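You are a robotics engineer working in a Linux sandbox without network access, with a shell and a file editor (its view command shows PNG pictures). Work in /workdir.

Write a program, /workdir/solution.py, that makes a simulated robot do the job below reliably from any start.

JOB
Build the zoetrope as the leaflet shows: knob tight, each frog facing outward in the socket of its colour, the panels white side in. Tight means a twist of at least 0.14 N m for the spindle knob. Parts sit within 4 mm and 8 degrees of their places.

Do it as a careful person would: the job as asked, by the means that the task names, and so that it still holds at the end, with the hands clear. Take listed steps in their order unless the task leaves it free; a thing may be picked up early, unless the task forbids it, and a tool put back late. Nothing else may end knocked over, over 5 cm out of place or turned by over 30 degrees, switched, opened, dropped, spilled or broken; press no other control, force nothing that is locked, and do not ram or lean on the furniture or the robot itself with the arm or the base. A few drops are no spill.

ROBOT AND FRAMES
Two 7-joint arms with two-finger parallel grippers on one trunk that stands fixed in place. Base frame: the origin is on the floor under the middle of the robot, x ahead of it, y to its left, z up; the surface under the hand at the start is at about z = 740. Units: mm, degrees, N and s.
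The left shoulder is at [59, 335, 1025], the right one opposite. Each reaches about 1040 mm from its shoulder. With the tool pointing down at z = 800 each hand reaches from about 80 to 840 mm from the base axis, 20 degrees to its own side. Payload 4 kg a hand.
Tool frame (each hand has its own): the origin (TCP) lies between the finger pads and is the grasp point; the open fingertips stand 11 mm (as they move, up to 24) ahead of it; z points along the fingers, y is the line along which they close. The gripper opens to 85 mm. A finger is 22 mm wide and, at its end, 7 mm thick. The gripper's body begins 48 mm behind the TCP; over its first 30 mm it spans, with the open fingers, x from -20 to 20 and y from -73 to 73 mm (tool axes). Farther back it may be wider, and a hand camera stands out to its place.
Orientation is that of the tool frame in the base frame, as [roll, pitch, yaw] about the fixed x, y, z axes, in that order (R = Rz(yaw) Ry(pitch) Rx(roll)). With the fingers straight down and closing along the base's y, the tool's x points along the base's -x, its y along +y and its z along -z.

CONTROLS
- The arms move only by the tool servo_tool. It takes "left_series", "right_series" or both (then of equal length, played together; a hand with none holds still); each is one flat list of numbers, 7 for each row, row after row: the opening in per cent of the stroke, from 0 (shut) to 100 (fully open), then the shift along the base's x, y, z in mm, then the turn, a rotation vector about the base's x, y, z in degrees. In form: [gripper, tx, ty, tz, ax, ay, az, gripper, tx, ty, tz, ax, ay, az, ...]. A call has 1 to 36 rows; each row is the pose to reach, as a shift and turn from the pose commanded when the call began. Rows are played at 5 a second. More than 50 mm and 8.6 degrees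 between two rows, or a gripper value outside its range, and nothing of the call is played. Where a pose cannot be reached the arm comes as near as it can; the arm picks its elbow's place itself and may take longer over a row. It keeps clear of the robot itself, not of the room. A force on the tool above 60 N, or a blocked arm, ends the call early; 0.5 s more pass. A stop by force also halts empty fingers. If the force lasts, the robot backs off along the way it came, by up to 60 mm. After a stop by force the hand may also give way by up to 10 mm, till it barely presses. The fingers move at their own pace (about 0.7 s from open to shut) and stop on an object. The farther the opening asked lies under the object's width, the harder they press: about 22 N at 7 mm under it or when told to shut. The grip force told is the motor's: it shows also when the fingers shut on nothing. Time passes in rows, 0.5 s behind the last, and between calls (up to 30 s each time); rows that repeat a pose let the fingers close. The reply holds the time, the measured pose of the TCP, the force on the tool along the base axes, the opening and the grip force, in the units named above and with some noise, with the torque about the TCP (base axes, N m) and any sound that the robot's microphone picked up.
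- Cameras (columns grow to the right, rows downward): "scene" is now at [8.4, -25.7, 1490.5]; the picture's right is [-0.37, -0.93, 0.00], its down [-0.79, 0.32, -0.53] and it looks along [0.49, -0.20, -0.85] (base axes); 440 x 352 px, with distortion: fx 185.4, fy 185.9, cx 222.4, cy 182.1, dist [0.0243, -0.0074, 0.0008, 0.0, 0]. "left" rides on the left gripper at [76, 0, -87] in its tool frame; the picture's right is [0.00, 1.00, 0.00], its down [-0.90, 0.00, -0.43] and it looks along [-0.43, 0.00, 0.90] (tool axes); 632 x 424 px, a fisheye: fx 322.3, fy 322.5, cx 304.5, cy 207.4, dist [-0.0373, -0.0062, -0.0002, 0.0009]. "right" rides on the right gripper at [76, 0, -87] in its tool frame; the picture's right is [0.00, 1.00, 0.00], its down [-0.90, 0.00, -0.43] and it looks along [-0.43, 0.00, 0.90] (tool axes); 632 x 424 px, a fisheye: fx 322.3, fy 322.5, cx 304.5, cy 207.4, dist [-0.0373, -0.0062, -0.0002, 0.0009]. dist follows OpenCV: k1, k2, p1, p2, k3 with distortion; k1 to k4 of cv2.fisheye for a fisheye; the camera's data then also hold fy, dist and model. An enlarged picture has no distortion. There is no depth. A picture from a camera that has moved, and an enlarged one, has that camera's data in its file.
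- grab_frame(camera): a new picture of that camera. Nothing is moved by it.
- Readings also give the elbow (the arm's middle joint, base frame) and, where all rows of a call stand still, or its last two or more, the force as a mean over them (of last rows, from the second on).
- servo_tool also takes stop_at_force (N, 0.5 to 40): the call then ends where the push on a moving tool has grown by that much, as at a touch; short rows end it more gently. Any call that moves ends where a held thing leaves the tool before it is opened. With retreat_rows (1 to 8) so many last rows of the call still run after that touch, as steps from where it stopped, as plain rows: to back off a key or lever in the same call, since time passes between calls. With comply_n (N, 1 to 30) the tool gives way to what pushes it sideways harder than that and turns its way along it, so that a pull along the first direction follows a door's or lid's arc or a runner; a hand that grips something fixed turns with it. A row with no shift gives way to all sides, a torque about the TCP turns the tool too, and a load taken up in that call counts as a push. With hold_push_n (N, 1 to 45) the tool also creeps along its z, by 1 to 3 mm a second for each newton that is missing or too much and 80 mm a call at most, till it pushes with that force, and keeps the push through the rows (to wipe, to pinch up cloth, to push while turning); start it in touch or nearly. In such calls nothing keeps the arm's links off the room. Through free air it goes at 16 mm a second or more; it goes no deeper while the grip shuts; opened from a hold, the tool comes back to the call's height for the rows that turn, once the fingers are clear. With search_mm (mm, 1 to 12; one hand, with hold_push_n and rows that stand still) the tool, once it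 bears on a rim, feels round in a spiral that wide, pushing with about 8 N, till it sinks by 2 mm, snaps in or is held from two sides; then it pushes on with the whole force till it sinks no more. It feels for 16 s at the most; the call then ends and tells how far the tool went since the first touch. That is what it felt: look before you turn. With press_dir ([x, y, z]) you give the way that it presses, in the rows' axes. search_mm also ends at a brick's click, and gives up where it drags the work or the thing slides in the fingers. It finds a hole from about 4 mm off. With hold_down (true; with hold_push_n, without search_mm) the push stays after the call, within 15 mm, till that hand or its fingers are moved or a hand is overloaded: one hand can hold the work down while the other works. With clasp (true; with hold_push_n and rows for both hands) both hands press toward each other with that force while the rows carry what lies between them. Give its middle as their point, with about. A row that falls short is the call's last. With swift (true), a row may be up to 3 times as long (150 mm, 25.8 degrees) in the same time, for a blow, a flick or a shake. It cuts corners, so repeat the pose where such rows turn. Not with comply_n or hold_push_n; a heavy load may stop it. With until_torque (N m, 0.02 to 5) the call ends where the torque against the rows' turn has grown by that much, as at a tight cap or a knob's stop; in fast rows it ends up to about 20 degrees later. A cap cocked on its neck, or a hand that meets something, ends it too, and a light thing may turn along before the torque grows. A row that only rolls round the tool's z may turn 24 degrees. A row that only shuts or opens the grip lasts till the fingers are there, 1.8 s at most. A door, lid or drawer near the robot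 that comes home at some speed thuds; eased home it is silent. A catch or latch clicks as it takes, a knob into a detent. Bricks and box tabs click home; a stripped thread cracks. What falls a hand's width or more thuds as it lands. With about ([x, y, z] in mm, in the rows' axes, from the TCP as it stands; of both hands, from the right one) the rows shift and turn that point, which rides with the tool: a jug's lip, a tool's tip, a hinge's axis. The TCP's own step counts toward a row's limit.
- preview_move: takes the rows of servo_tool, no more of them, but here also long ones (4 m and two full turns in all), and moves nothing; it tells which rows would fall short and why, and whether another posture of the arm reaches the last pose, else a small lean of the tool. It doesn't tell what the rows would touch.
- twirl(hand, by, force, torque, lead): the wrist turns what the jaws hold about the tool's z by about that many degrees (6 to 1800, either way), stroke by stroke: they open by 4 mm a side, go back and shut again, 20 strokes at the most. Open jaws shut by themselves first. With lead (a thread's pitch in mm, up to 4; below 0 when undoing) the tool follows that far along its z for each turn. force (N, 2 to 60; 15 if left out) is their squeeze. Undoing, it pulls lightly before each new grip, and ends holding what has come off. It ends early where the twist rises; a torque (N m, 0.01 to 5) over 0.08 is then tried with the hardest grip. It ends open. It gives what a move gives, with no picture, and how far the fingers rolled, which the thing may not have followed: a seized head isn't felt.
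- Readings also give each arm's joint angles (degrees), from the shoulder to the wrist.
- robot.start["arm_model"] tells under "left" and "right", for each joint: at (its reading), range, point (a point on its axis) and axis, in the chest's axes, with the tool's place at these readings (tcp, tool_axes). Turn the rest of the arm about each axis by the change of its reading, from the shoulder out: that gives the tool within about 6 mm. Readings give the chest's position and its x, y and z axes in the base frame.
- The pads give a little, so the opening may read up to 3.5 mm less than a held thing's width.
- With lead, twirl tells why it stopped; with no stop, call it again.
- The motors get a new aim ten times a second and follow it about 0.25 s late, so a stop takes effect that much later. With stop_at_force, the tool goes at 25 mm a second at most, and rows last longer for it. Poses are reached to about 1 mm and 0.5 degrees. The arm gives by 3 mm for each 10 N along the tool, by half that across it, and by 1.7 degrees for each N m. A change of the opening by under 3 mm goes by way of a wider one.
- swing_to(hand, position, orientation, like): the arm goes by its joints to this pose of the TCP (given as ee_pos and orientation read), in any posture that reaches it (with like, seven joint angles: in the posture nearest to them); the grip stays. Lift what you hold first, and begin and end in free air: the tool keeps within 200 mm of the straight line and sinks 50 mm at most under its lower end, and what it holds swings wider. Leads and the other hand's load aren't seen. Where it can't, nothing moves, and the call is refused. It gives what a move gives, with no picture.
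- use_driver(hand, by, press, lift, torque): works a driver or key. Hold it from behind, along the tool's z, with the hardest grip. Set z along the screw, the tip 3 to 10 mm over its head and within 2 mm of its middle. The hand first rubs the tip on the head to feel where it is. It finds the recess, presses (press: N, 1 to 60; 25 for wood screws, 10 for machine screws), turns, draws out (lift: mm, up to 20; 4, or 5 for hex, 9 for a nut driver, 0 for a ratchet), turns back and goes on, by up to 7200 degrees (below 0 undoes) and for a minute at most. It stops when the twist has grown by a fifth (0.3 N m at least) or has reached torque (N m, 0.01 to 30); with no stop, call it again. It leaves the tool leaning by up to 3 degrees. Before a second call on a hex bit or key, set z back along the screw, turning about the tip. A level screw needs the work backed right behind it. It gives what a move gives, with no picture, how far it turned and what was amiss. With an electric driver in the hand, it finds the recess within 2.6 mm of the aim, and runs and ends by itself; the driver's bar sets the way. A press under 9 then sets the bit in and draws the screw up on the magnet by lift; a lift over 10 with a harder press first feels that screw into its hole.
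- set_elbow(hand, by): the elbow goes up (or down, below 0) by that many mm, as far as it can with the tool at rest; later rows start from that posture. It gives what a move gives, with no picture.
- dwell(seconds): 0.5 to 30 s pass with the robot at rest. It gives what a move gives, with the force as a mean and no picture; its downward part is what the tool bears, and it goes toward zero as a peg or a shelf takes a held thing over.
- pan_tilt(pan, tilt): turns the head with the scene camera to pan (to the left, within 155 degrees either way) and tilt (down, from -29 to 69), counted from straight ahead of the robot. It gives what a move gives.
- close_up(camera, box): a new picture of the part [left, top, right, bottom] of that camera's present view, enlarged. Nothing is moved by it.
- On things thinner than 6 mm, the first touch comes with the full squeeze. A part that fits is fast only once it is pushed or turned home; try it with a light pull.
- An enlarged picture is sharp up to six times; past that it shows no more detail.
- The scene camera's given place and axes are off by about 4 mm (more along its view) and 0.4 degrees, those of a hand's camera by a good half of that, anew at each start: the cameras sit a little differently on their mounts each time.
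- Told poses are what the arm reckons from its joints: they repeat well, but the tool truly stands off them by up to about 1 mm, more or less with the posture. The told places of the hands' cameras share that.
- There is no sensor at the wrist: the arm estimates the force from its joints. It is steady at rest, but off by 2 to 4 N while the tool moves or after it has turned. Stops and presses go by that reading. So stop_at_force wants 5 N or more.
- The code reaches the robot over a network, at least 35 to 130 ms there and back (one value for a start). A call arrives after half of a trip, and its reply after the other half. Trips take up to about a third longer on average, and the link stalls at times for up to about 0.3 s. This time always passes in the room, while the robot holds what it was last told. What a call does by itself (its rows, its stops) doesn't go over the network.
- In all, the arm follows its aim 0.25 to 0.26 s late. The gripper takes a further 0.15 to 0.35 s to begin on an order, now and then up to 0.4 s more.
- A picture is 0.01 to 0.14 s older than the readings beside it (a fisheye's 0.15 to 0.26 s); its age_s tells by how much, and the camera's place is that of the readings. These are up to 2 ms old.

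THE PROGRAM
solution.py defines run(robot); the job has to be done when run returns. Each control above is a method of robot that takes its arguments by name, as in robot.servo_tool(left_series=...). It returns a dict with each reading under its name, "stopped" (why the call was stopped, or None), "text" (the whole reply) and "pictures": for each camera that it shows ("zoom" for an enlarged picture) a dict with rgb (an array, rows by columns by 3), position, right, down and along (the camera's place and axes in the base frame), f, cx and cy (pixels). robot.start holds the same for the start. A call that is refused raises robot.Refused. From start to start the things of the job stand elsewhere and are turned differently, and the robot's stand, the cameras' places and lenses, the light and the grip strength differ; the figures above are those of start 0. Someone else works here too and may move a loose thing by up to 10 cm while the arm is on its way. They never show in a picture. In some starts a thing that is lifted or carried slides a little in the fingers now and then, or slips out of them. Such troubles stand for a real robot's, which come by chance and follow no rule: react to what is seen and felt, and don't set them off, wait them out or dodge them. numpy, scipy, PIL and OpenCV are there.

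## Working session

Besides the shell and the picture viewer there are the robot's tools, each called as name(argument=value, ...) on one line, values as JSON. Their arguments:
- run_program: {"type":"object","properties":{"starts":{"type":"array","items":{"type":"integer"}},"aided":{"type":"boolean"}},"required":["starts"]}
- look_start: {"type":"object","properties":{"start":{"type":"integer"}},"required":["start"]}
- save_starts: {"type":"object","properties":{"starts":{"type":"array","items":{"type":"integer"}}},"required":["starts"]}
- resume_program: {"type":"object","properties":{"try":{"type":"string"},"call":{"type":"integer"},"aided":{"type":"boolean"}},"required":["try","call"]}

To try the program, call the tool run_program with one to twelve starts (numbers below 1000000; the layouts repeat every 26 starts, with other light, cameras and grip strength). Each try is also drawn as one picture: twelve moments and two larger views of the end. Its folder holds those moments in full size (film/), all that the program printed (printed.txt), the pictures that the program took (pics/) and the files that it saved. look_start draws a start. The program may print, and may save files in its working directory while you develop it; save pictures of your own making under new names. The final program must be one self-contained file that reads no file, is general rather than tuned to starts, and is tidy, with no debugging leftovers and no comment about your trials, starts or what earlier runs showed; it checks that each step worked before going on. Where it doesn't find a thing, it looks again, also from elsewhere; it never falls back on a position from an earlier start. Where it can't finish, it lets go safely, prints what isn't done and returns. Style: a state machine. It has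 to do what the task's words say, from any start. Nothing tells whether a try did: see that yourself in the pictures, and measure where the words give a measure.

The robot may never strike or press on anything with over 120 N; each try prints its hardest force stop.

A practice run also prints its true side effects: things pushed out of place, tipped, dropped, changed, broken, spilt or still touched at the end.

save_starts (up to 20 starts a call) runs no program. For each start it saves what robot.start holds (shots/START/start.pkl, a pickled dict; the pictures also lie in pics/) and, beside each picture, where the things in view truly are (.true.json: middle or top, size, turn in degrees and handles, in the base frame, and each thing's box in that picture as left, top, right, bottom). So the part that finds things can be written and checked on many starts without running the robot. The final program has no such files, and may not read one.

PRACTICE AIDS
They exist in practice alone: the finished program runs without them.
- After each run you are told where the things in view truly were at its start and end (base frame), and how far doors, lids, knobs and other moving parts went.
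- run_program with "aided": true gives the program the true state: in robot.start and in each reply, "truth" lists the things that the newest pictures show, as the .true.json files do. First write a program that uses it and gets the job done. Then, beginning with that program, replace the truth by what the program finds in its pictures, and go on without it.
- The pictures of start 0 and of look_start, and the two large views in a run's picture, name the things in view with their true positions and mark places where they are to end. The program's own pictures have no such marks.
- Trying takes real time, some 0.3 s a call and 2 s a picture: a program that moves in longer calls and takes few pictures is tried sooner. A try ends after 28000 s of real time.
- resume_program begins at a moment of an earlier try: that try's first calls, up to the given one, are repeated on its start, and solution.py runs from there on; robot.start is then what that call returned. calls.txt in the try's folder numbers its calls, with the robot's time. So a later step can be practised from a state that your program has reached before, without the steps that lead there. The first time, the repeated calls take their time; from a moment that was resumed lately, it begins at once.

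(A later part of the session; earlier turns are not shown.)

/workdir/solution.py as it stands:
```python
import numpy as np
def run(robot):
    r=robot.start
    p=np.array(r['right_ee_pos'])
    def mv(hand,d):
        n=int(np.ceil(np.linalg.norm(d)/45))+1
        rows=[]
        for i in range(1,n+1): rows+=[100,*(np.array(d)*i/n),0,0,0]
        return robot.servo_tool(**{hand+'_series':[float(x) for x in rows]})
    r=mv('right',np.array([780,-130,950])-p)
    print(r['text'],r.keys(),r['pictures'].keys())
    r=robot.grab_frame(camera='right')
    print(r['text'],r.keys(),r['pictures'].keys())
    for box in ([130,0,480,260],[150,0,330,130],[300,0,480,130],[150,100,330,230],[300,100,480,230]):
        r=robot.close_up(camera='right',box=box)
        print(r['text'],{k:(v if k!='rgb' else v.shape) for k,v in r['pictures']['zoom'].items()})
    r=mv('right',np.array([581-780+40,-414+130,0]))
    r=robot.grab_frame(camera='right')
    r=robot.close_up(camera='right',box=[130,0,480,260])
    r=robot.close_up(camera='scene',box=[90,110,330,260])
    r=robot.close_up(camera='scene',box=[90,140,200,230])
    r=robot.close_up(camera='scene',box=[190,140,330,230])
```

run_program(starts=[1], aided=true)

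```text
start 1: the program ran to its end; ended at 7 s after 13 calls; force stops 0; side effects: none; picture: runs/004_start1/film.png
truly, at the start (base frame, mm): zoetrope foot middle [573.0, -94.0, 781.0], turned 103.0 degrees; zoetrope platter middle [581.0, -414.0, 771.0], turned -92.0 degrees; hopping frog middle [649.0, 67.0, 761.0], turned -148.0 degrees; drum panel middle [422.0, 310.0, 801.0], turned -90.0 degrees; hopping frog middle [415.0, -53.0, 767.0], turned -16.0 degrees; drum panel middle [460.0, 310.0, 801.0], turned -90.0 degrees; hopping frog middle [717.0, 166.0, 773.0], turned -94.0 degrees; drum panel middle [498.0, 310.0, 801.0], turned -90.0 degrees; hopping frog middle [413.0, 181.0, 788.0], turned 71.0 degrees; drum panel middle [536.0, 310.0, 801.0], turned -90.0 degrees; hopping frog middle [552.0, 62.0, 754.0], turned -105.0 degrees; drum panel middle [574.0, 310.0, 801.0], turned -90.0 degrees; drum panel middle [612.0, 310.0, 801.0], turned -90.0 degrees; hopping frog middle [494.0, 194.0, 781.0], turned -90.0 degrees; drum panel middle [650.0, 310.0, 801.0], turned -90.0 degrees; hopping frog middle [440.0, 66.0, 764.0], turned -20.0 degrees
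truly, at the end (base frame, mm): zoetrope foot middle [573.0, -94.0, 781.0], turned 103.0 degrees; zoetrope platter middle [581.0, -414.0, 771.0], turned -92.0 degrees; hopping frog middle [649.0, 67.0, 761.0], turned -148.0 degrees; drum panel middle [422.0, 310.0, 801.0], turned -90.0 degrees; hopping frog middle [415.0, -53.0, 767.0], turned -16.0 degrees; drum panel middle [460.0, 310.0, 801.0], turned -90.0 degrees; hopping frog middle [717.0, 166.0, 773.0], turned -94.0 degrees; drum panel middle [498.0, 310.0, 801.0], turned -90.0 degrees; hopping frog middle [413.0, 181.0, 788.0], turned 71.0 degrees; drum panel middle [536.0, 310.0, 801.0], turned -90.0 degrees; hopping frog middle [552.0, 62.0, 754.0], turned -105.0 degrees; drum panel middle [574.0, 310.0, 801.0], turned -90.0 degrees; hopping frog middle [722.0, 348.0, 776.0], turned 94.0 degrees; drum panel middle [612.0, 310.0, 801.0], turned -90.0 degrees; hopping frog middle [494.0, 194.0, 781.0], turned -90.0 degrees; drum panel middle [650.0, 310.0, 801.0], turned -90.0 degrees
]
right_elbow: [436.0, -221.2, 1179.1]
right hand out of reach, approached as far as the arm can: row 8 (row 8: joint 4 at its end (1 is at the shoulder); short by 27.0 mm and 0.0 degrees)
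right joints allow a turn about the tool's z of: [330.0, -10.0]
chest position: [0.0, 0.1, 1024.7]
chest axes: [[1.0, 0.0, 0.0], [0.0, 1.0, 0.0], [0.0, 0.0, 1.0]]
head pan, tilt: [-8.7, 54.4] dict_keys(['stopped', 'text', 'time', 'left_ee_pos', 'left_orientation', 'left_contact_force', 'left_torque', 'left_grip_width', 'left_finger_force', 'left_joint angles', 'left_elbow', 'right_ee_pos', 'right_orientation', 'right_contact_force', 'right_torque', 'right_grip_width', 'right_finger_force', 'right_joint angles', 'right_elbow', 'right hand out of reach, approached as far as the arm can', "right joints allow a turn about the tool's z of", 'chest position', 'chest axes', 'head pan, tilt', 'truth', 'pictures']) dict_keys([])
taken dict_keys(['stopped', 'text', 'taken', 'truth', 'pictures']) dict_keys(['right'])
1.28 times; it has an f, cx and cy of its own {'position': array([ 641.2, -125.6, 1060.9]), 'right': array([-0.0029,  1.    ,  0.0022]), 'down': array([0.9021, 0.0016, 0.4315]), 'along': array([ 0.4315,  0.0032, -0.9021]), 'f': 414.1, 'cx': 314.5, 'cy': 464.5, 'age_s': 0.163, 'rgb': (632, 632, 3)}
2.64 times; it has an f, cx and cy of its own {'position': array([ 641.1, -125.6, 1061. ]), 'right': array([-0.0029,  1.    ,  0.0022]), 'down': array([0.9021, 0.0016, 0.4315]), 'along': array([ 0.4315,  0.0032, -0.9021]), 'f': 851.6, 'cx': 551.2, 'cy': 790.3, 'age_s': 0.182, 'rgb': (632, 632, 3)}
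2.51 times; it has an f, cx and cy of its own {'position': array([ 641.1, -125.6, 1061. ]), 'right': array([-0.0029,  1.    ,  0.0023]), 'down': array([0.9021, 0.0016, 0.4316]), 'along': array([ 0.4316,  0.0033, -0.9021]), 'f': 807.4, 'cx': 13.2, 'cy': 780.1, 'age_s': 0.182, 'rgb': (632, 632, 3)}
3.09 times; it has an f, cx and cy of its own {'position': array([ 641.1, -125.6, 1061. ]), 'right': array([-0.0029,  1.    ,  0.0023]), 'down': array([0.902 , 0.0016, 0.4316]), 'along': array([ 0.4316,  0.0033, -0.902 ]), 'f': 995.5, 'cx': 549.5, 'cy': 468.4, 'age_s': 0.158, 'rgb': (632, 632, 3)}
2.96 times; it has an f, cx and cy of its own {'position': array([ 641.1, -125.6, 1061.1]), 'right': array([-0.0029,  1.    ,  0.0024]), 'down': array([0.902 , 0.0015, 0.4317]), 'along': array([ 0.4317,  0.0033, -0.902 ]), 'f': 954.5, 'cx': 13.9, 'cy': 467.0, 'age_s': 0.168, 'rgb': (632, 632, 3)}
```

View /workdir/pics/m_a.png

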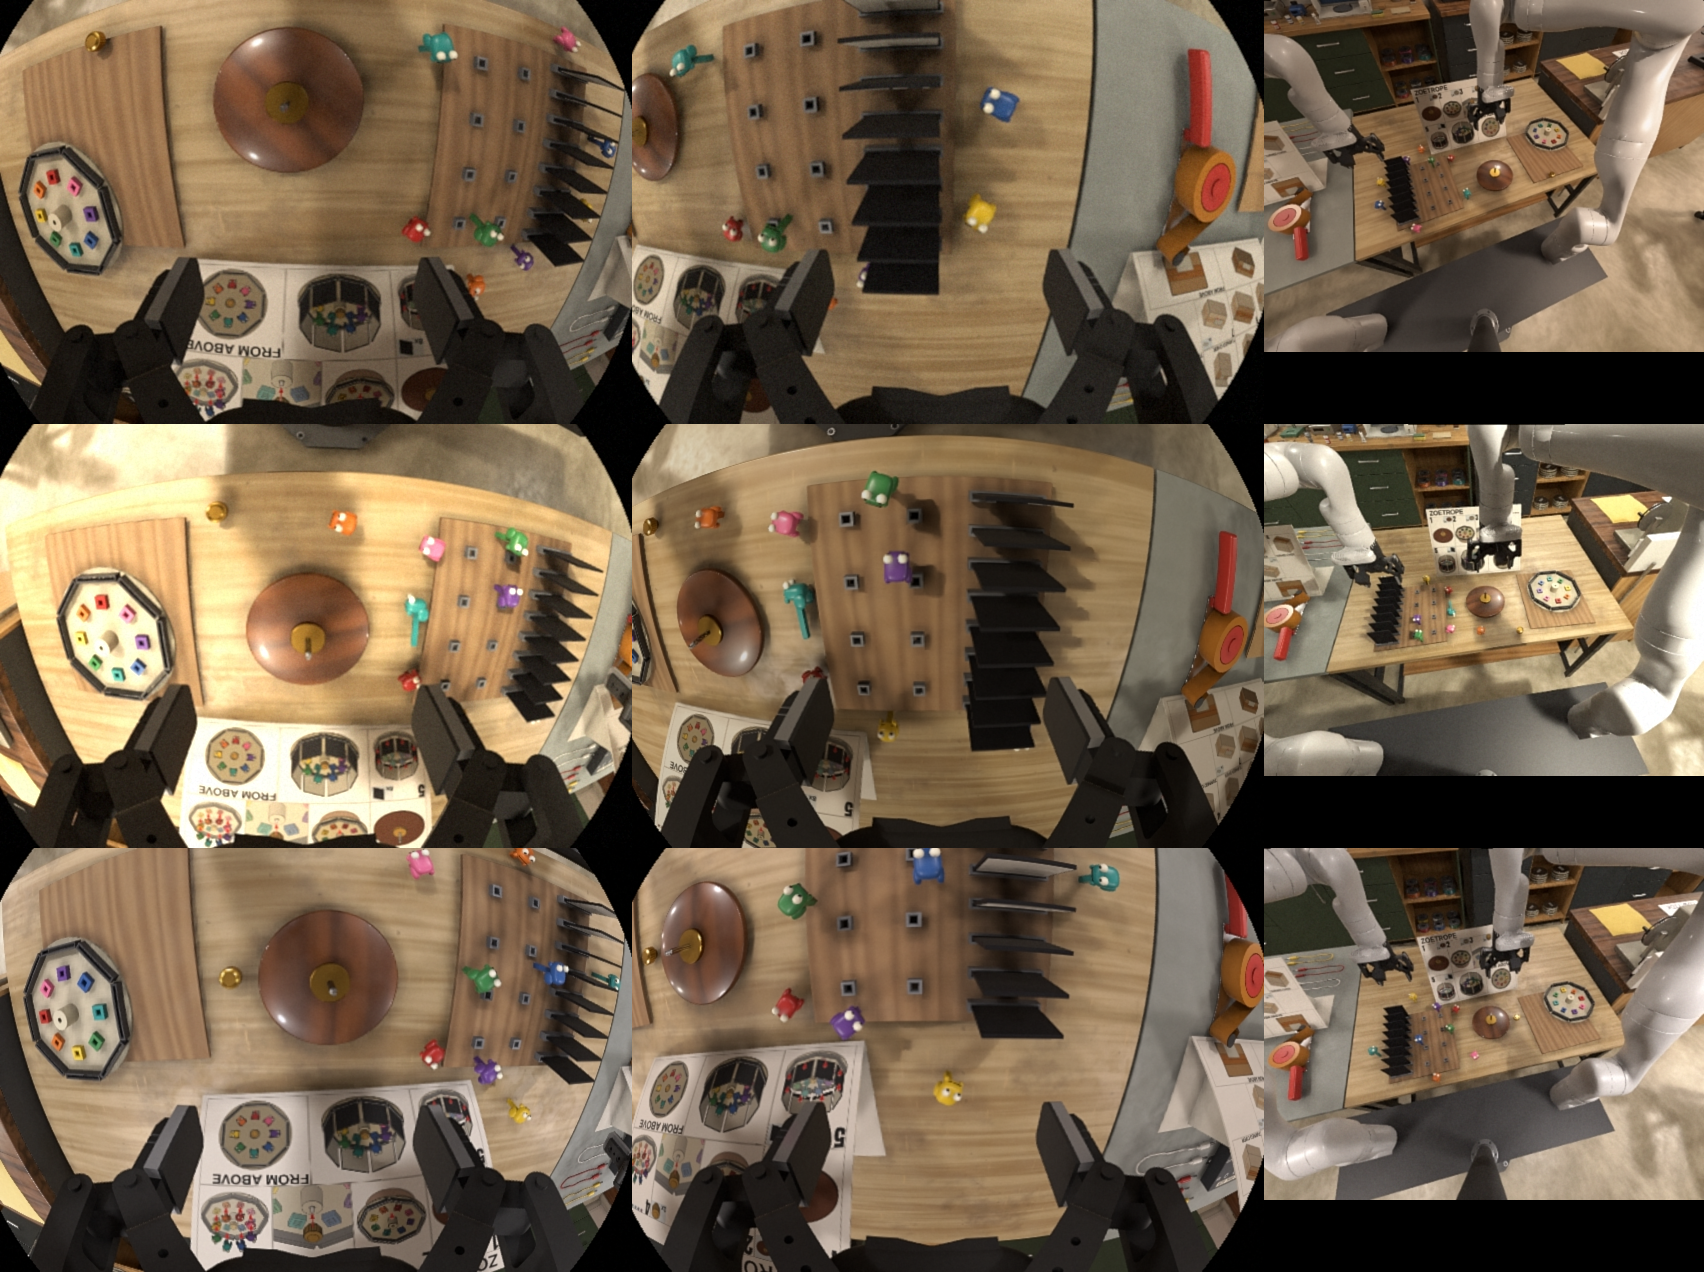

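```bash
cd /workdir; ls -R runs/004_start1; cat runs/004_start1/calls.txt; head -c 2500 runs/004_start1/printed.txt
```

```text
runs/004_start1:
calls.txt
film
film.png
pics
printed.txt
solution.py

runs/004_start1/film:
00_0s.png
01_0s.png
02_0s.png
03_6s.png
04_6s.png
05_6s.png
06_6s.png
07_6s.png
08_6s.png
09_7s.png
10_7s.png
11_7s.png

runs/004_start1/pics:
000_left.json
000_left.png
000_right.json
000_right.png
000_scene.json
000_scene.png
002_right.json
002_right.png
003_zoom.json
003_zoom.png
004_zoom.json
004_zoom.png
005_zoom.json
005_zoom.png
006_zoom.json
006_zoom.png
007_zoom.json
007_zoom.png
010_right.json
010_right.png
011_zoom.json
011_zoom.png
012_zoom.json
012_zoom.png
013_zoom.json
013_zoom.png
014_zoom.json
014_zoom.png
1 2.9 s servo_tool
2 3.0 s grab_frame
3 3.1 s close_up
4 3.2 s close_up
5 3.3 s close_up
6 3.4 s close_up
7 3.5 s close_up
8 6.4 s servo_tool
9 6.5 s grab_frame
10 6.6 s close_up
11 6.7 s close_up
12 6.8 s close_up
13 6.9 s close_up
time: 2.9
left_ee_pos: [490.7, 232.5, 1020.6]
left_orientation: [-179.9, 0.0, 179.9]
left_contact_force: [0.8, 0.3, 0.2]
left_torque: [-0.1, 0.18, 0.05]
left_grip_width: 85.3
left_finger_force: 0.1
left_joint angles: [-3.6, 21.4, -23.2, 86.7, 8.5, 73.6, 159.5]
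left_elbow: [210.0, 344.9, 1417.9]
right_ee_pos: [717.4, -124.7, 973.5]
right_orientation: [179.9, 0.0, -179.9]
right_contact_force: [0.0, 1.5, 0.8]
right_torque: [-0.02, 0.02, 0.01]
right_grip_width: 85.3
right_finger_force: 0.0
right_joint angles: [16.9, 68.7, -14.7, 2.4, 14.3, 108.9, 162.5]
right_elbow: [436.0, -221.2, 1179.1]
right hand out of reach, approached as far as the arm can: row 8 (row 8: joint 4 at its end (1 is at the shoulder); short by 27.0 mm and 0.0 degrees)
right joints allow a turn about the tool's z of: [330.0, -10.0]
chest position: [0.0, 0.1, 1024.7]
chest axes: [[1.0, 0.0, 0.0], [0.0, 1.0, 0.0], [0.0, 0.0, 1.0]]
head pan, tilt: [-8.7, 54.4] dict_keys(['stopped', 'text', 'time', 'left_ee_pos', 'left_orientation', 'left_contact_force', 'left_torque', 'left_grip_width', 'left_finger_force', 'left_joint angles', 'left_elbow', 'right_ee_pos', 'right_orientation', 'right_contact_force', 'right_torque', 'right_grip_width', 'right_finger_force', 'right_joint angles', 'right_elbow', 'right hand out of reach, approached as far as the arm can', "right joints allow a turn about the tool's z of", 'chest position', 'chest axes', 'head pan, tilt', 'truth', 'pictures']) dict_keys([])
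taken dict_keys(['stopped', 'text', 'taken', 'truth', 'pictures']) dict_keys(['right'])
1.28 times; it has an f, cx and cy of its own {'position': array([ 641.2, -125.6, 1060.9]), 'right': array([-0.0029,  1.    ,  0.0022]), 'down': array([0.9021, 0.0016, 0.4315]), 'along': array([ 0.4315,  0.0032, -0.9021]), 'f': 414.1, 'cx': 314.5, 'cy': 464.5, 'age_s': 0.163, 'rgb': (632, 632, 3)}
2.64 times; it has an f, cx and cy of its own {'position': array([ 641.1, -125.6, 1061. ]), 'right': array([-0.0029,  1.    ,  0.0022]), 'down': array([0.9021, 0.0016, 0.4315]), 'along': array([ 0.4315,  0.0032, -0.9021]), 'f': 851.6, 'cx': 551.2, 'cy': 790.3, 'age_s': 0.182, 'rgb': (632, 632, 3)}
2.51 times; it has an f, cx and cy of its own {'position': array([ 641.1, -125.6, 1061. ]), 'right': array([-0.0029,  1.    ,  0.0023]), 'down': array([0.9021, 0.0016, 0.4316]), 'along': array([ 0.4316,  0.0033, -0.9021]), 'f': 807.4, 'cx': 13.2, 'cy': 780.1, 'age_s': 0.182, 'rgb': (632, 632, 3)}
3.09 times; it has an f, cx and cy of its o
```

View /workdir/runs/004_start1/film.png

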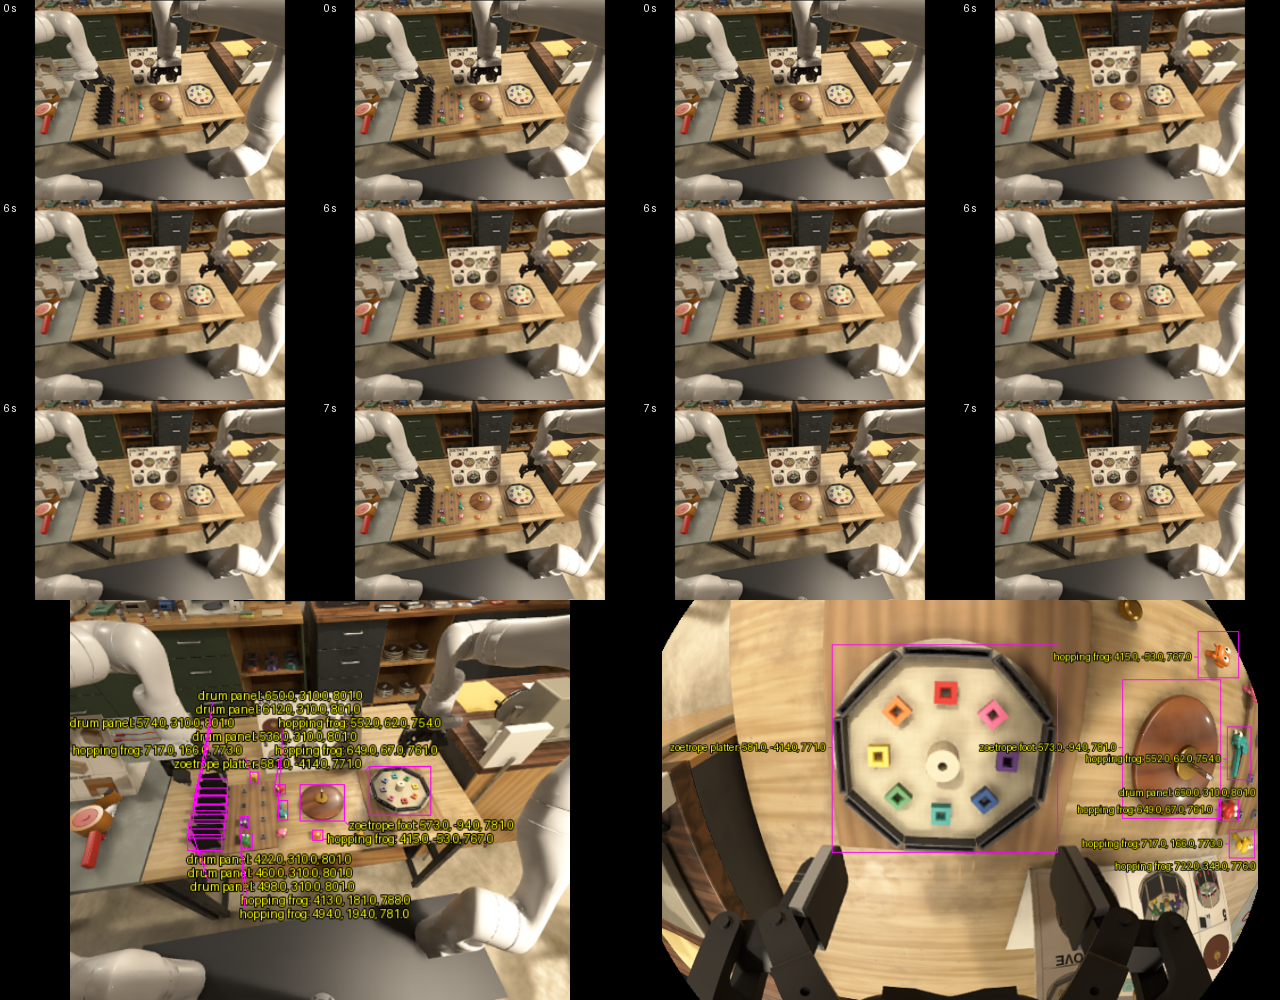

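```bash
cd /workdir; cat > tools/mont.py <<'E'
import sys
from PIL import Image, ImageDraw
def mont(out,files,cols=3,scale=1.0,rot=False):
    ims=[Image.open(f).convert('RGB') for f in files]
    if rot: ims=[i.rotate(180) for i in ims]
    ims=[i.resize((int(i.width*scale),int(i.height*scale)),Image.LANCZOS) for i in ims]
    w=max(i.width for i in ims);h=max(i.height for i in ims)
    rows=(len(ims)+cols-1)//cols
    W=Image.new('RGB',(w*min(cols,len(ims)),h*rows))
    for k,(i,f) in enumerate(zip(ims,files)):
        W.paste(i,(w*(k%cols),h*(k//cols)))
        ImageDraw.Draw(W).text((w*(k%cols)+3,h*(k//cols)+3),'/'.join(f.split('/')[-3:]).replace('pics/',''),fill=(255,255,0))
    W.save(out)
if __name__=='__main__':
    mont(sys.argv[1],sys.argv[4:],int(sys.argv[2]),abs(float(sys.argv[3])),float(sys.argv[3])<0)
E
python3 tools/mont.py pics/a.png 2 1 runs/004_start1/pics/{002_right,011_zoom,012_zoom,014_zoom}.png
```

```text
(no output)
```

View /workdir/pics/a.png

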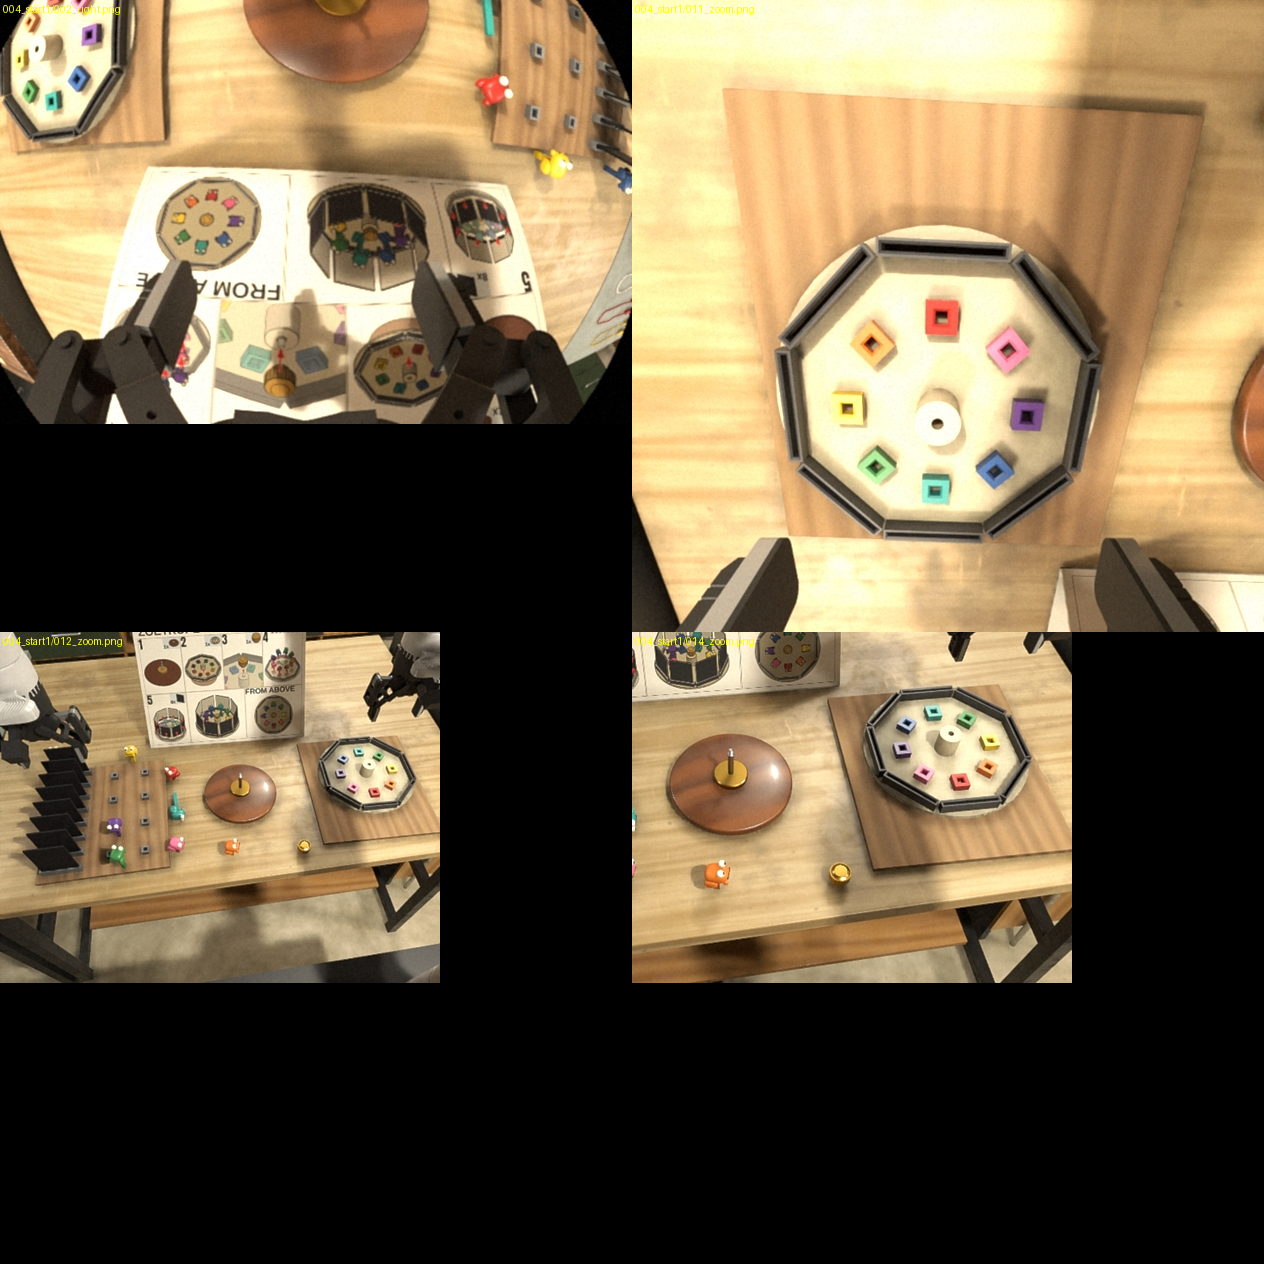

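```bash
cd /workdir; cat > tools/base.py <<'E'
import numpy as np, cv2, pickle
from scipy.spatial.transform import Rotation as Rot
def project(pic,P):
    P=np.atleast_2d(np.asarray(P,float))-pic['position']
    x,y,z=P@pic['right'],P@pic['down'],P@pic['along']
    m=pic.get('model')
    if m=='fisheye':
        r=np.hypot(x,y)+1e-9;t=np.arctan2(r,z);k=pic['dist']
        d=t*(1+k[0]*t**2+k[1]*t**4+k[2]*t**6+k[3]*t**8)
        u,v=d*x/r,d*y/r
    else:
        u,v=x/z,y/z
        if m=='radial':
            k=pic['dist'];r2=u*u+v*v;s=1+k[0]*r2+k[1]*r2*r2+k[4]*r2**3
            u,v=u*s+2*k[2]*u*v+k[3]*(r2+2*u*u),v*s+k[2]*(r2+2*v*v)+2*k[3]*u*v
    return np.stack([pic['f']*u+pic['cx'],pic.get('fy',pic['f'])*v+pic['cy']],1)
def down(yaw,tilt=0):
    "tool x at heading yaw; tilt turns the fingers toward -tool x"
    return (Rot.from_euler('z',yaw,degrees=True)*Rot.from_euler('x',180,degrees=True)*Rot.from_euler('y',-tilt,degrees=True))
class X:
    def __init__(s,robot):
        s.robot=robot;s.r=robot.start;s.g={h:robot.start[h+'_grip_width']/.85 for h in('left','right')}
        s.g={h:min(100,v) for h,v in s.g.items()}
    def pos(s,h): return np.array(s.r[h+'_ee_pos'])
    def rot(s,h): return Rot.from_euler('xyz',s.r[h+'_orientation'],degrees=True)
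    def show(s,h,tag=''):
        r=s.r
        extra={k:v for k,v in r.items() if not k.startswith(('left_','right_','chest','head')) and k not in('text','truth','pictures','time') and v is not None}
        print(tag,r['time'],h,r[h+'_ee_pos'],r[h+'_orientation'],'F',r[h+'_contact_force'],'T',r[h+'_torque'],'w',r[h+'_grip_width'],r[h+'_finger_force'],'q',r[h+'_joint angles'],extra)
    def move(s,h,p=None,R=None,g=None,step=40,hold=0,d=None,**kw):
        p0=s.pos(h);R0=s.rot(h)
        if d is None: d=np.zeros(3) if p is None else np.array(p,float)-p0
        d=np.array(d,float)
        w=np.zeros(3) if R is None else (R*R0.inv()).as_rotvec(degrees=True)
        if g is not None: s.g[h]=g
        n=int(max(1,np.ceil(np.linalg.norm(d)/step),np.ceil(np.linalg.norm(w)/8)))
        n=min(n,36-hold)
        rows=[]
        for i in list(range(1,n+1))+[n]*hold: rows+=[s.g[h],*(d*i/n),*(w*i/n)]
        s.r=s.robot.servo_tool(**{h+'_series':[float(x) for x in rows]},**kw)
        s.show(h,'move')
        return s.r
    def zoom(s,cam,P,rad,pic=None):
        if pic is None: pic=s.robot.grab_frame(camera=cam)['pictures'][cam]
        c=project(pic,P)[0];dist=np.linalg.norm(np.array(P)-pic['position']);e=rad/dist*pic['f']
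        H,W=pic['rgb'].shape[:2]
        box=[max(0,c[0]-e),max(0,c[1]-e),min(W,c[0]+e),min(H,c[1]+e)]
        try:
            r=s.robot.close_up(camera=cam,box=[int(round(b)) for b in box])
        except s.robot.Refused as ex:
            print('refused',box,ex);return
        print('zoom',cam,np.round(box),r['text'])
        s.last=r
        return r['pictures']['zoom']
E
cat tools/base.py > solution.py; cat >> solution.py <<'E'
def run(robot):
    x=X(robot)
    x.move('right',[520,-420,980])
    x.move('left',[330,450,1000])
    for box in ([160,85,265,170],[163,92,215,130],[208,92,260,130],[163,128,215,166],[208,128,260,166]):
        robot.close_up(camera='scene',box=box)
    pic=robot.grab_frame(camera='scene')['pictures']['scene']
    for P,rad in (([573,-94,781],100),([415,-53,767],50),([430,120,780],90),([552,62,754],60),([422,310,800],80),([400,-230,750],40)):
        x.zoom('scene',P,rad,pic)
        print(x.last['truth'])
E
```

```text
(no output)
```

run_program(starts=[1], aided=true)

```text
start 1: the program ran to its end; ended at 6 s after 14 calls; force stops 0; side effects: none; picture: runs/005_start1/film.png
truly, at the start (base frame, mm): zoetrope foot middle [573.0, -94.0, 781.0], turned 103.0 degrees; zoetrope platter middle [581.0, -414.0, 771.0], turned -92.0 degrees; hopping frog middle [649.0, 67.0, 761.0], turned -148.0 degrees; drum panel middle [422.0, 310.0, 801.0], turned -90.0 degrees; hopping frog middle [415.0, -53.0, 767.0], turned -16.0 degrees; drum panel middle [460.0, 310.0, 801.0], turned -90.0 degrees; hopping frog middle [717.0, 166.0, 773.0], turned -94.0 degrees; drum panel middle [498.0, 310.0, 801.0], turned -90.0 degrees; hopping frog middle [413.0, 181.0, 788.0], turned 71.0 degrees; drum panel middle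 [536.0, 310.0, 801.0], turned -90.0 degrees; hopping frog middle [552.0, 62.0, 754.0], turned -105.0 degrees; drum panel middle [574.0, 310.0, 801.0], turned -90.0 degrees; drum panel middle [612.0, 310.0, 801.0], turned -90.0 degrees; hopping frog middle [494.0, 194.0, 781.0], turned -90.0 degrees; drum panel middle [650.0, 310.0, 801.0], turned -90.0 degrees; hopping frog middle [440.0, 66.0, 764.0], turned -20.0 degrees
truly, at the end (base frame, mm): zoetrope foot middle [573.0, -94.0, 781.0], turned 103.0 degrees; zoetrope platter middle [581.0, -414.0, 771.0], turned -92.0 degrees; hopping frog middle [649.0, 67.0, 761.0], turned -148.0 degrees; drum panel middle [422.0, 310.0, 801.0], turned -90.0 degrees; hopping frog middle [415.0, -53.0, 767.0], turned -16.0 degrees; drum panel middle [460.0, 310.0, 801.0], turned -90.0 degrees; hopping frog middle [717.0, 166.0, 773.0], turned -94.0 degrees; drum panel middle [498.0, 310.0, 801.0], turned -90.0 degrees; hopping frog middle [413.0, 181.0, 788.0], turned 71.0 degrees; drum panel middle [536.0, 310.0, 801.0], turned -90.0 degrees; hopping frog middle [552.0, 62.0, 754.0], turned -105.0 degrees; drum panel middle [574.0, 310.0, 801.0], turned -90.0 degrees; hopping frog middle [722.0, 348.0, 776.0], turned 94.0 degrees; drum panel middle [612.0, 310.0, 801.0], turned -90.0 degrees; hopping frog middle [494.0, 194.0, 781.0], turned -90.0 degrees; drum panel middle [650.0, 310.0, 801.0], turned -90.0 degrees
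, 851.0]}, {'name': 'hopping frog', 'centre': [440.0, 66.0, 764.0], 'size': [29.0, 34.0, 48.0], 'yaw': -20.0, 'tilt': 0, 'foot_top_z': [740.0, 788.0]}]
zoom scene [252. 197. 271. 216.] 15.66 times; it has an f, cx and cy of its own
[{'name': 'zoetrope foot', 'centre': [573.0, -94.0, 781.0], 'size': [176.0, 176.0, 82.0], 'yaw': 103.0, 'tilt': 0, 'foot_top_z': [740.0, 822.0]}, {'name': 'zoetrope platter', 'centre': [581.0, -414.0, 771.0], 'size': [238.0, 238.0, 40.0], 'yaw': -92.0, 'tilt': 0, 'foot_top_z': [751.0, 791.0]}, {'name': 'hopping frog', 'centre': [649.0, 67.0, 761.0], 'size': [29.0, 33.0, 43.0], 'yaw': -148.0, 'tilt': 0, 'foot_top_z': [740.0, 783.0]}, {'name': 'drum panel', 'centre': [422.0, 310.0, 801.0], 'size': [76.0, 4.0, 100.0], 'yaw': -90.0, 'tilt': 0, 'foot_top_z': [751.0, 851.0]}, {'name': 'hopping frog', 'centre': [415.0, -53.0, 767.0], 'size': [29.0, 32.0, 53.0], 'yaw': -16.0, 'tilt': 0, 'foot_top_z': [740.0, 793.0]}, {'name': 'drum panel', 'centre': [460.0, 310.0, 801.0], 'size': [76.0, 4.0, 100.0], 'yaw': -90.0, 'tilt': 0, 'foot_top_z': [751.0, 851.0]}, {'name': 'hopping frog', 'centre': [717.0, 166.0, 773.0], 'size': [29.0, 32.0, 65.0], 'yaw': -94.0, 'tilt': 0, 'foot_top_z': [740.0, 805.0]}, {'name': 'drum panel', 'centre': [498.0, 310.0, 801.0], 'size': [76.0, 4.0, 100.0], 'yaw': -90.0, 'tilt': 0, 'foot_top_z': [751.0, 851.0]}, {'name': 'hopping frog', 'centre': [413.0, 181.0, 788.0], 'size': [29.0, 32.0, 75.0], 'yaw': 71.0, 'tilt': 0, 'foot_top_z': [751.0, 826.0]}, {'name': 'drum panel', 'centre': [536.0, 310.0, 801.0], 'size': [76.0, 4.0, 100.0], 'yaw': -90.0, 'tilt': 0, 'foot_top_z': [751.0, 851.0]}, {'name': 'hopping frog', 'centre': [552.0, 62.0, 754.0], 'size': [29.0, 33.0, 79.0], 'yaw': -105.0, 'tilt': 92, 'foot_top_z': [736.0, 771.0]}, {'name':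 'drum panel', 'centre': [574.0, 310.0, 801.0], 'size': [76.0, 4.0, 100.0], 'yaw': -90.0, 'tilt': 0, 'foot_top_z': [751.0, 851.0]}, {'name': 'drum panel', 'centre': [612.0, 310.0, 801.0], 'size': [76.0, 4.0, 100.0], 'yaw': -90.0, 'tilt': 0, 'foot_top_z': [751.0, 851.0]}, {'name': 'hopping frog', 'centre': [494.0, 194.0, 781.0], 'size': [29.0, 35.0, 60.0], 'yaw': -90.0, 'tilt': 0, 'foot_top_z': [751.0, 811.0]}, {'name': 'drum panel', 'centre': [650.0, 310.0, 801.0], 'size': [76.0, 4.0, 100.0], 'yaw': -90.0, 'tilt': 0, 'foot_top_z': [751.0, 851.0]}, {'name': 'hopping frog', 'centre': [440.0, 66.0, 764.0], 'size': [29.0, 34.0, 48.0], 'yaw': -20.0, 'tilt': 0, 'foot_top_z': [740.0, 788.0]}]
```

```bash
cd /workdir; ls runs/005_start1/pics | grep png | tr '\n' ' '; python3 tools/mont.py pics/a.png 2 1.6 runs/005_start1/pics/*zoom.png 2>/dev/null; F=($(ls runs/005_start1/pics/*zoom.png)); python3 tools/mont.py pics/a.png 2 1.6 ${F[@]:1:4};  python3 tools/mont.py pics/b.png 3 1.1 ${F[@]:5:6}
```

```text
000_left.png 000_right.png 000_scene.png 003_zoom.png 005_zoom.png 006_zoom.png 007_zoom.png 008_zoom.png 009_scene.png 010_zoom.png 011_zoom.png 012_zoom.png 013_zoom.png 014_zoom.png 015_zoom.png 
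```

View /workdir/pics/a.png

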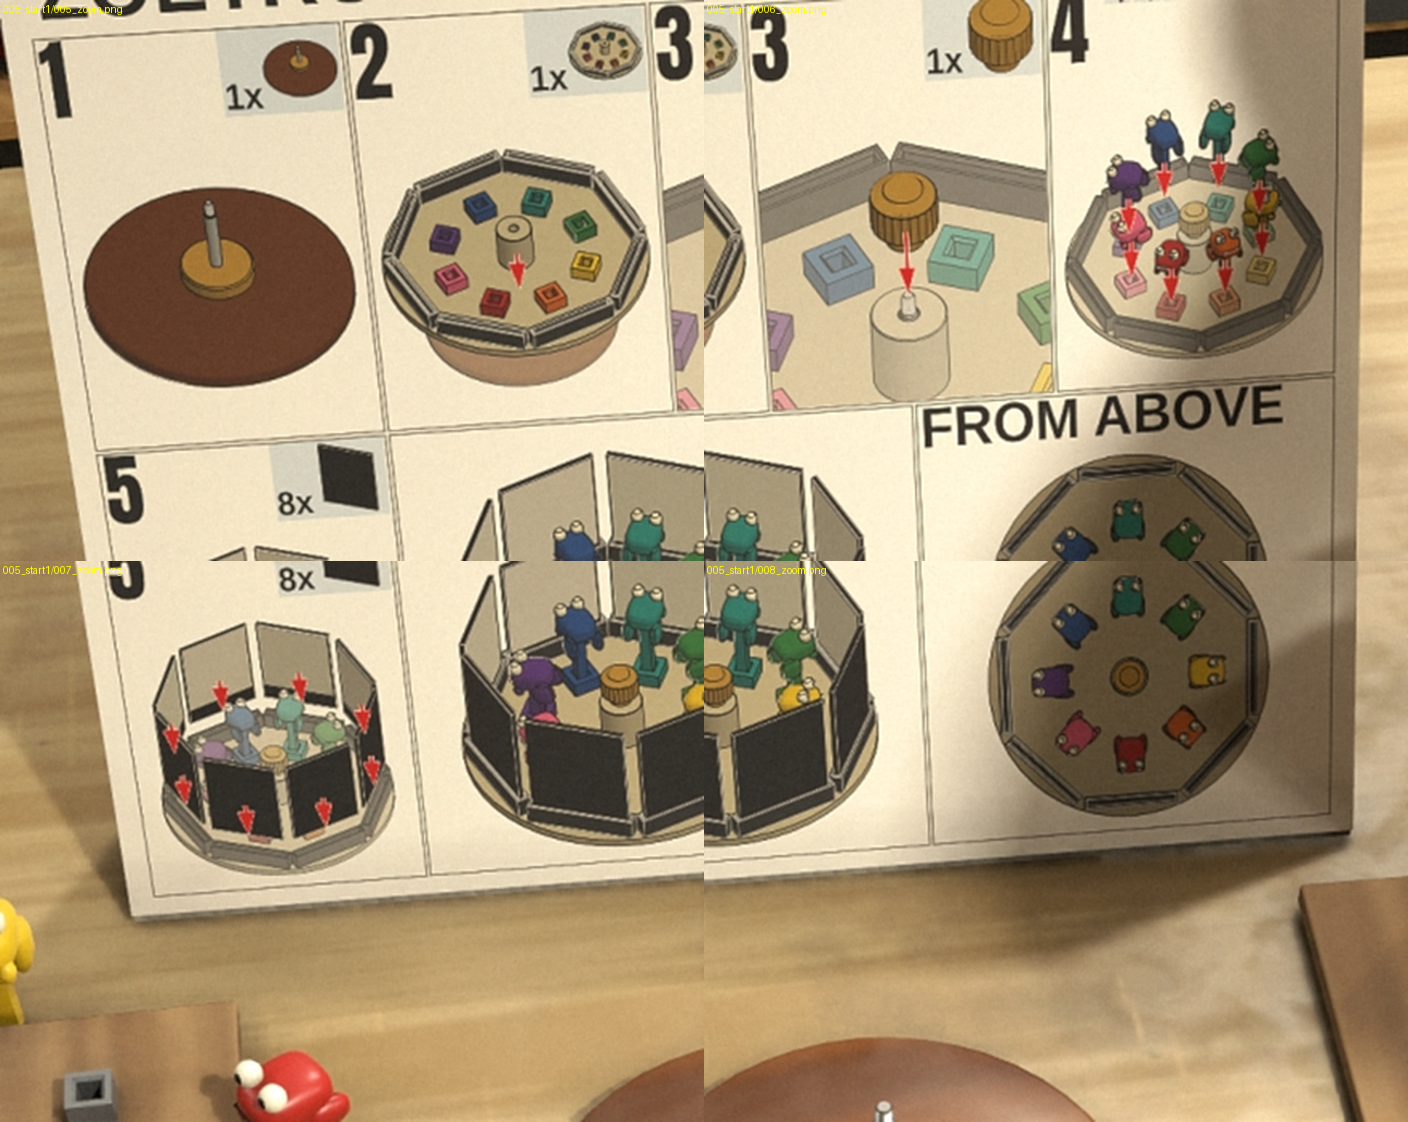

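View /workdir/pics/b.png

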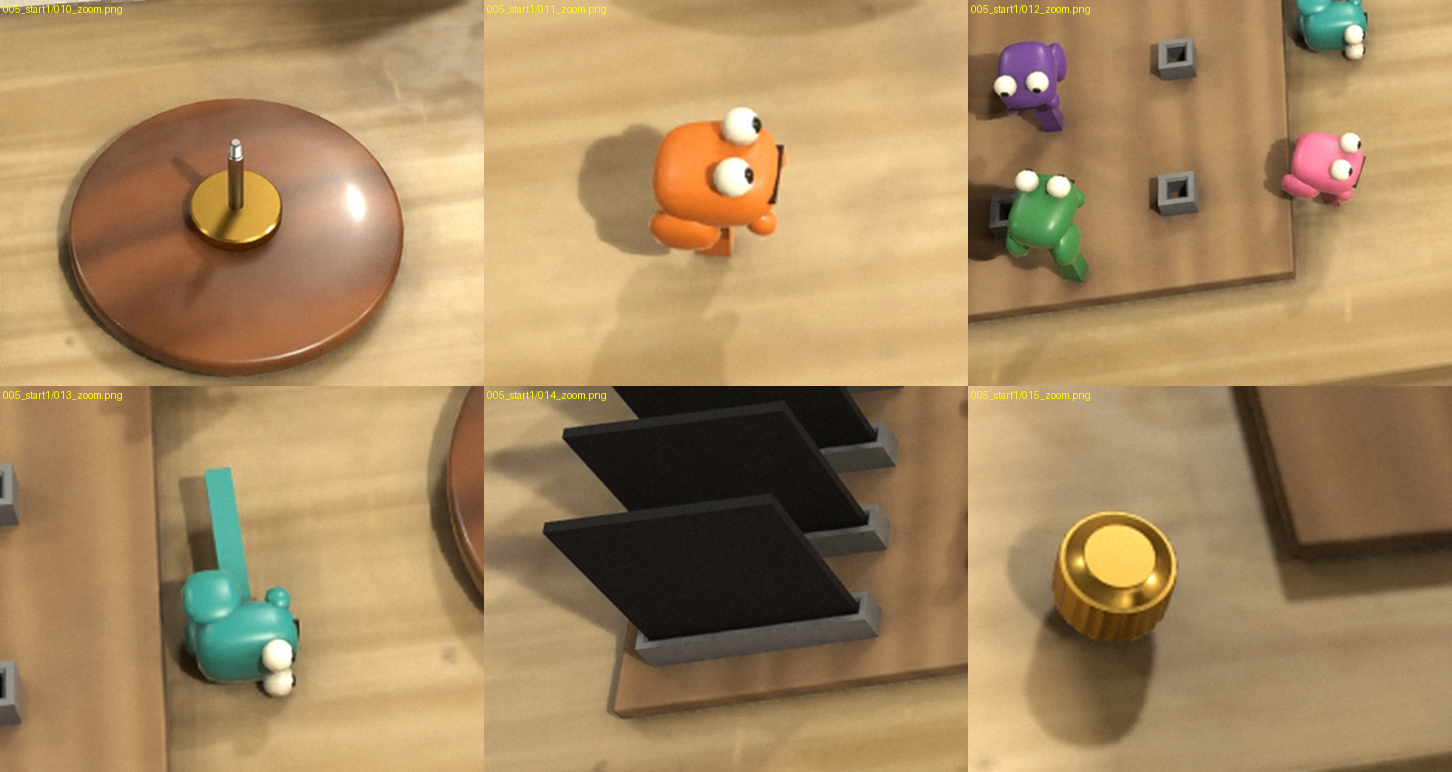

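```bash
cd /workdir; python3 -c "
from PIL import Image, ImageDraw
W=Image.new('RGB',(330*6,230*5))
for s in range(26):
    im=Image.open(f'shots/{s}/pics/000_scene.png').crop((50,60,380,290)); ImageDraw.Draw(im).text((3,3),str(s),fill=(255,255,0))
    W.paste(im,(330*(s%6),230*(s//6)))
W.save('pics/a.png')
"; python3 tools/mont.py pics/b.png 3 -1 shots/{5,18,24}/pics/000_right.png shots/{12,20,25}/pics/000_left.png
```

```text
(no output)
```

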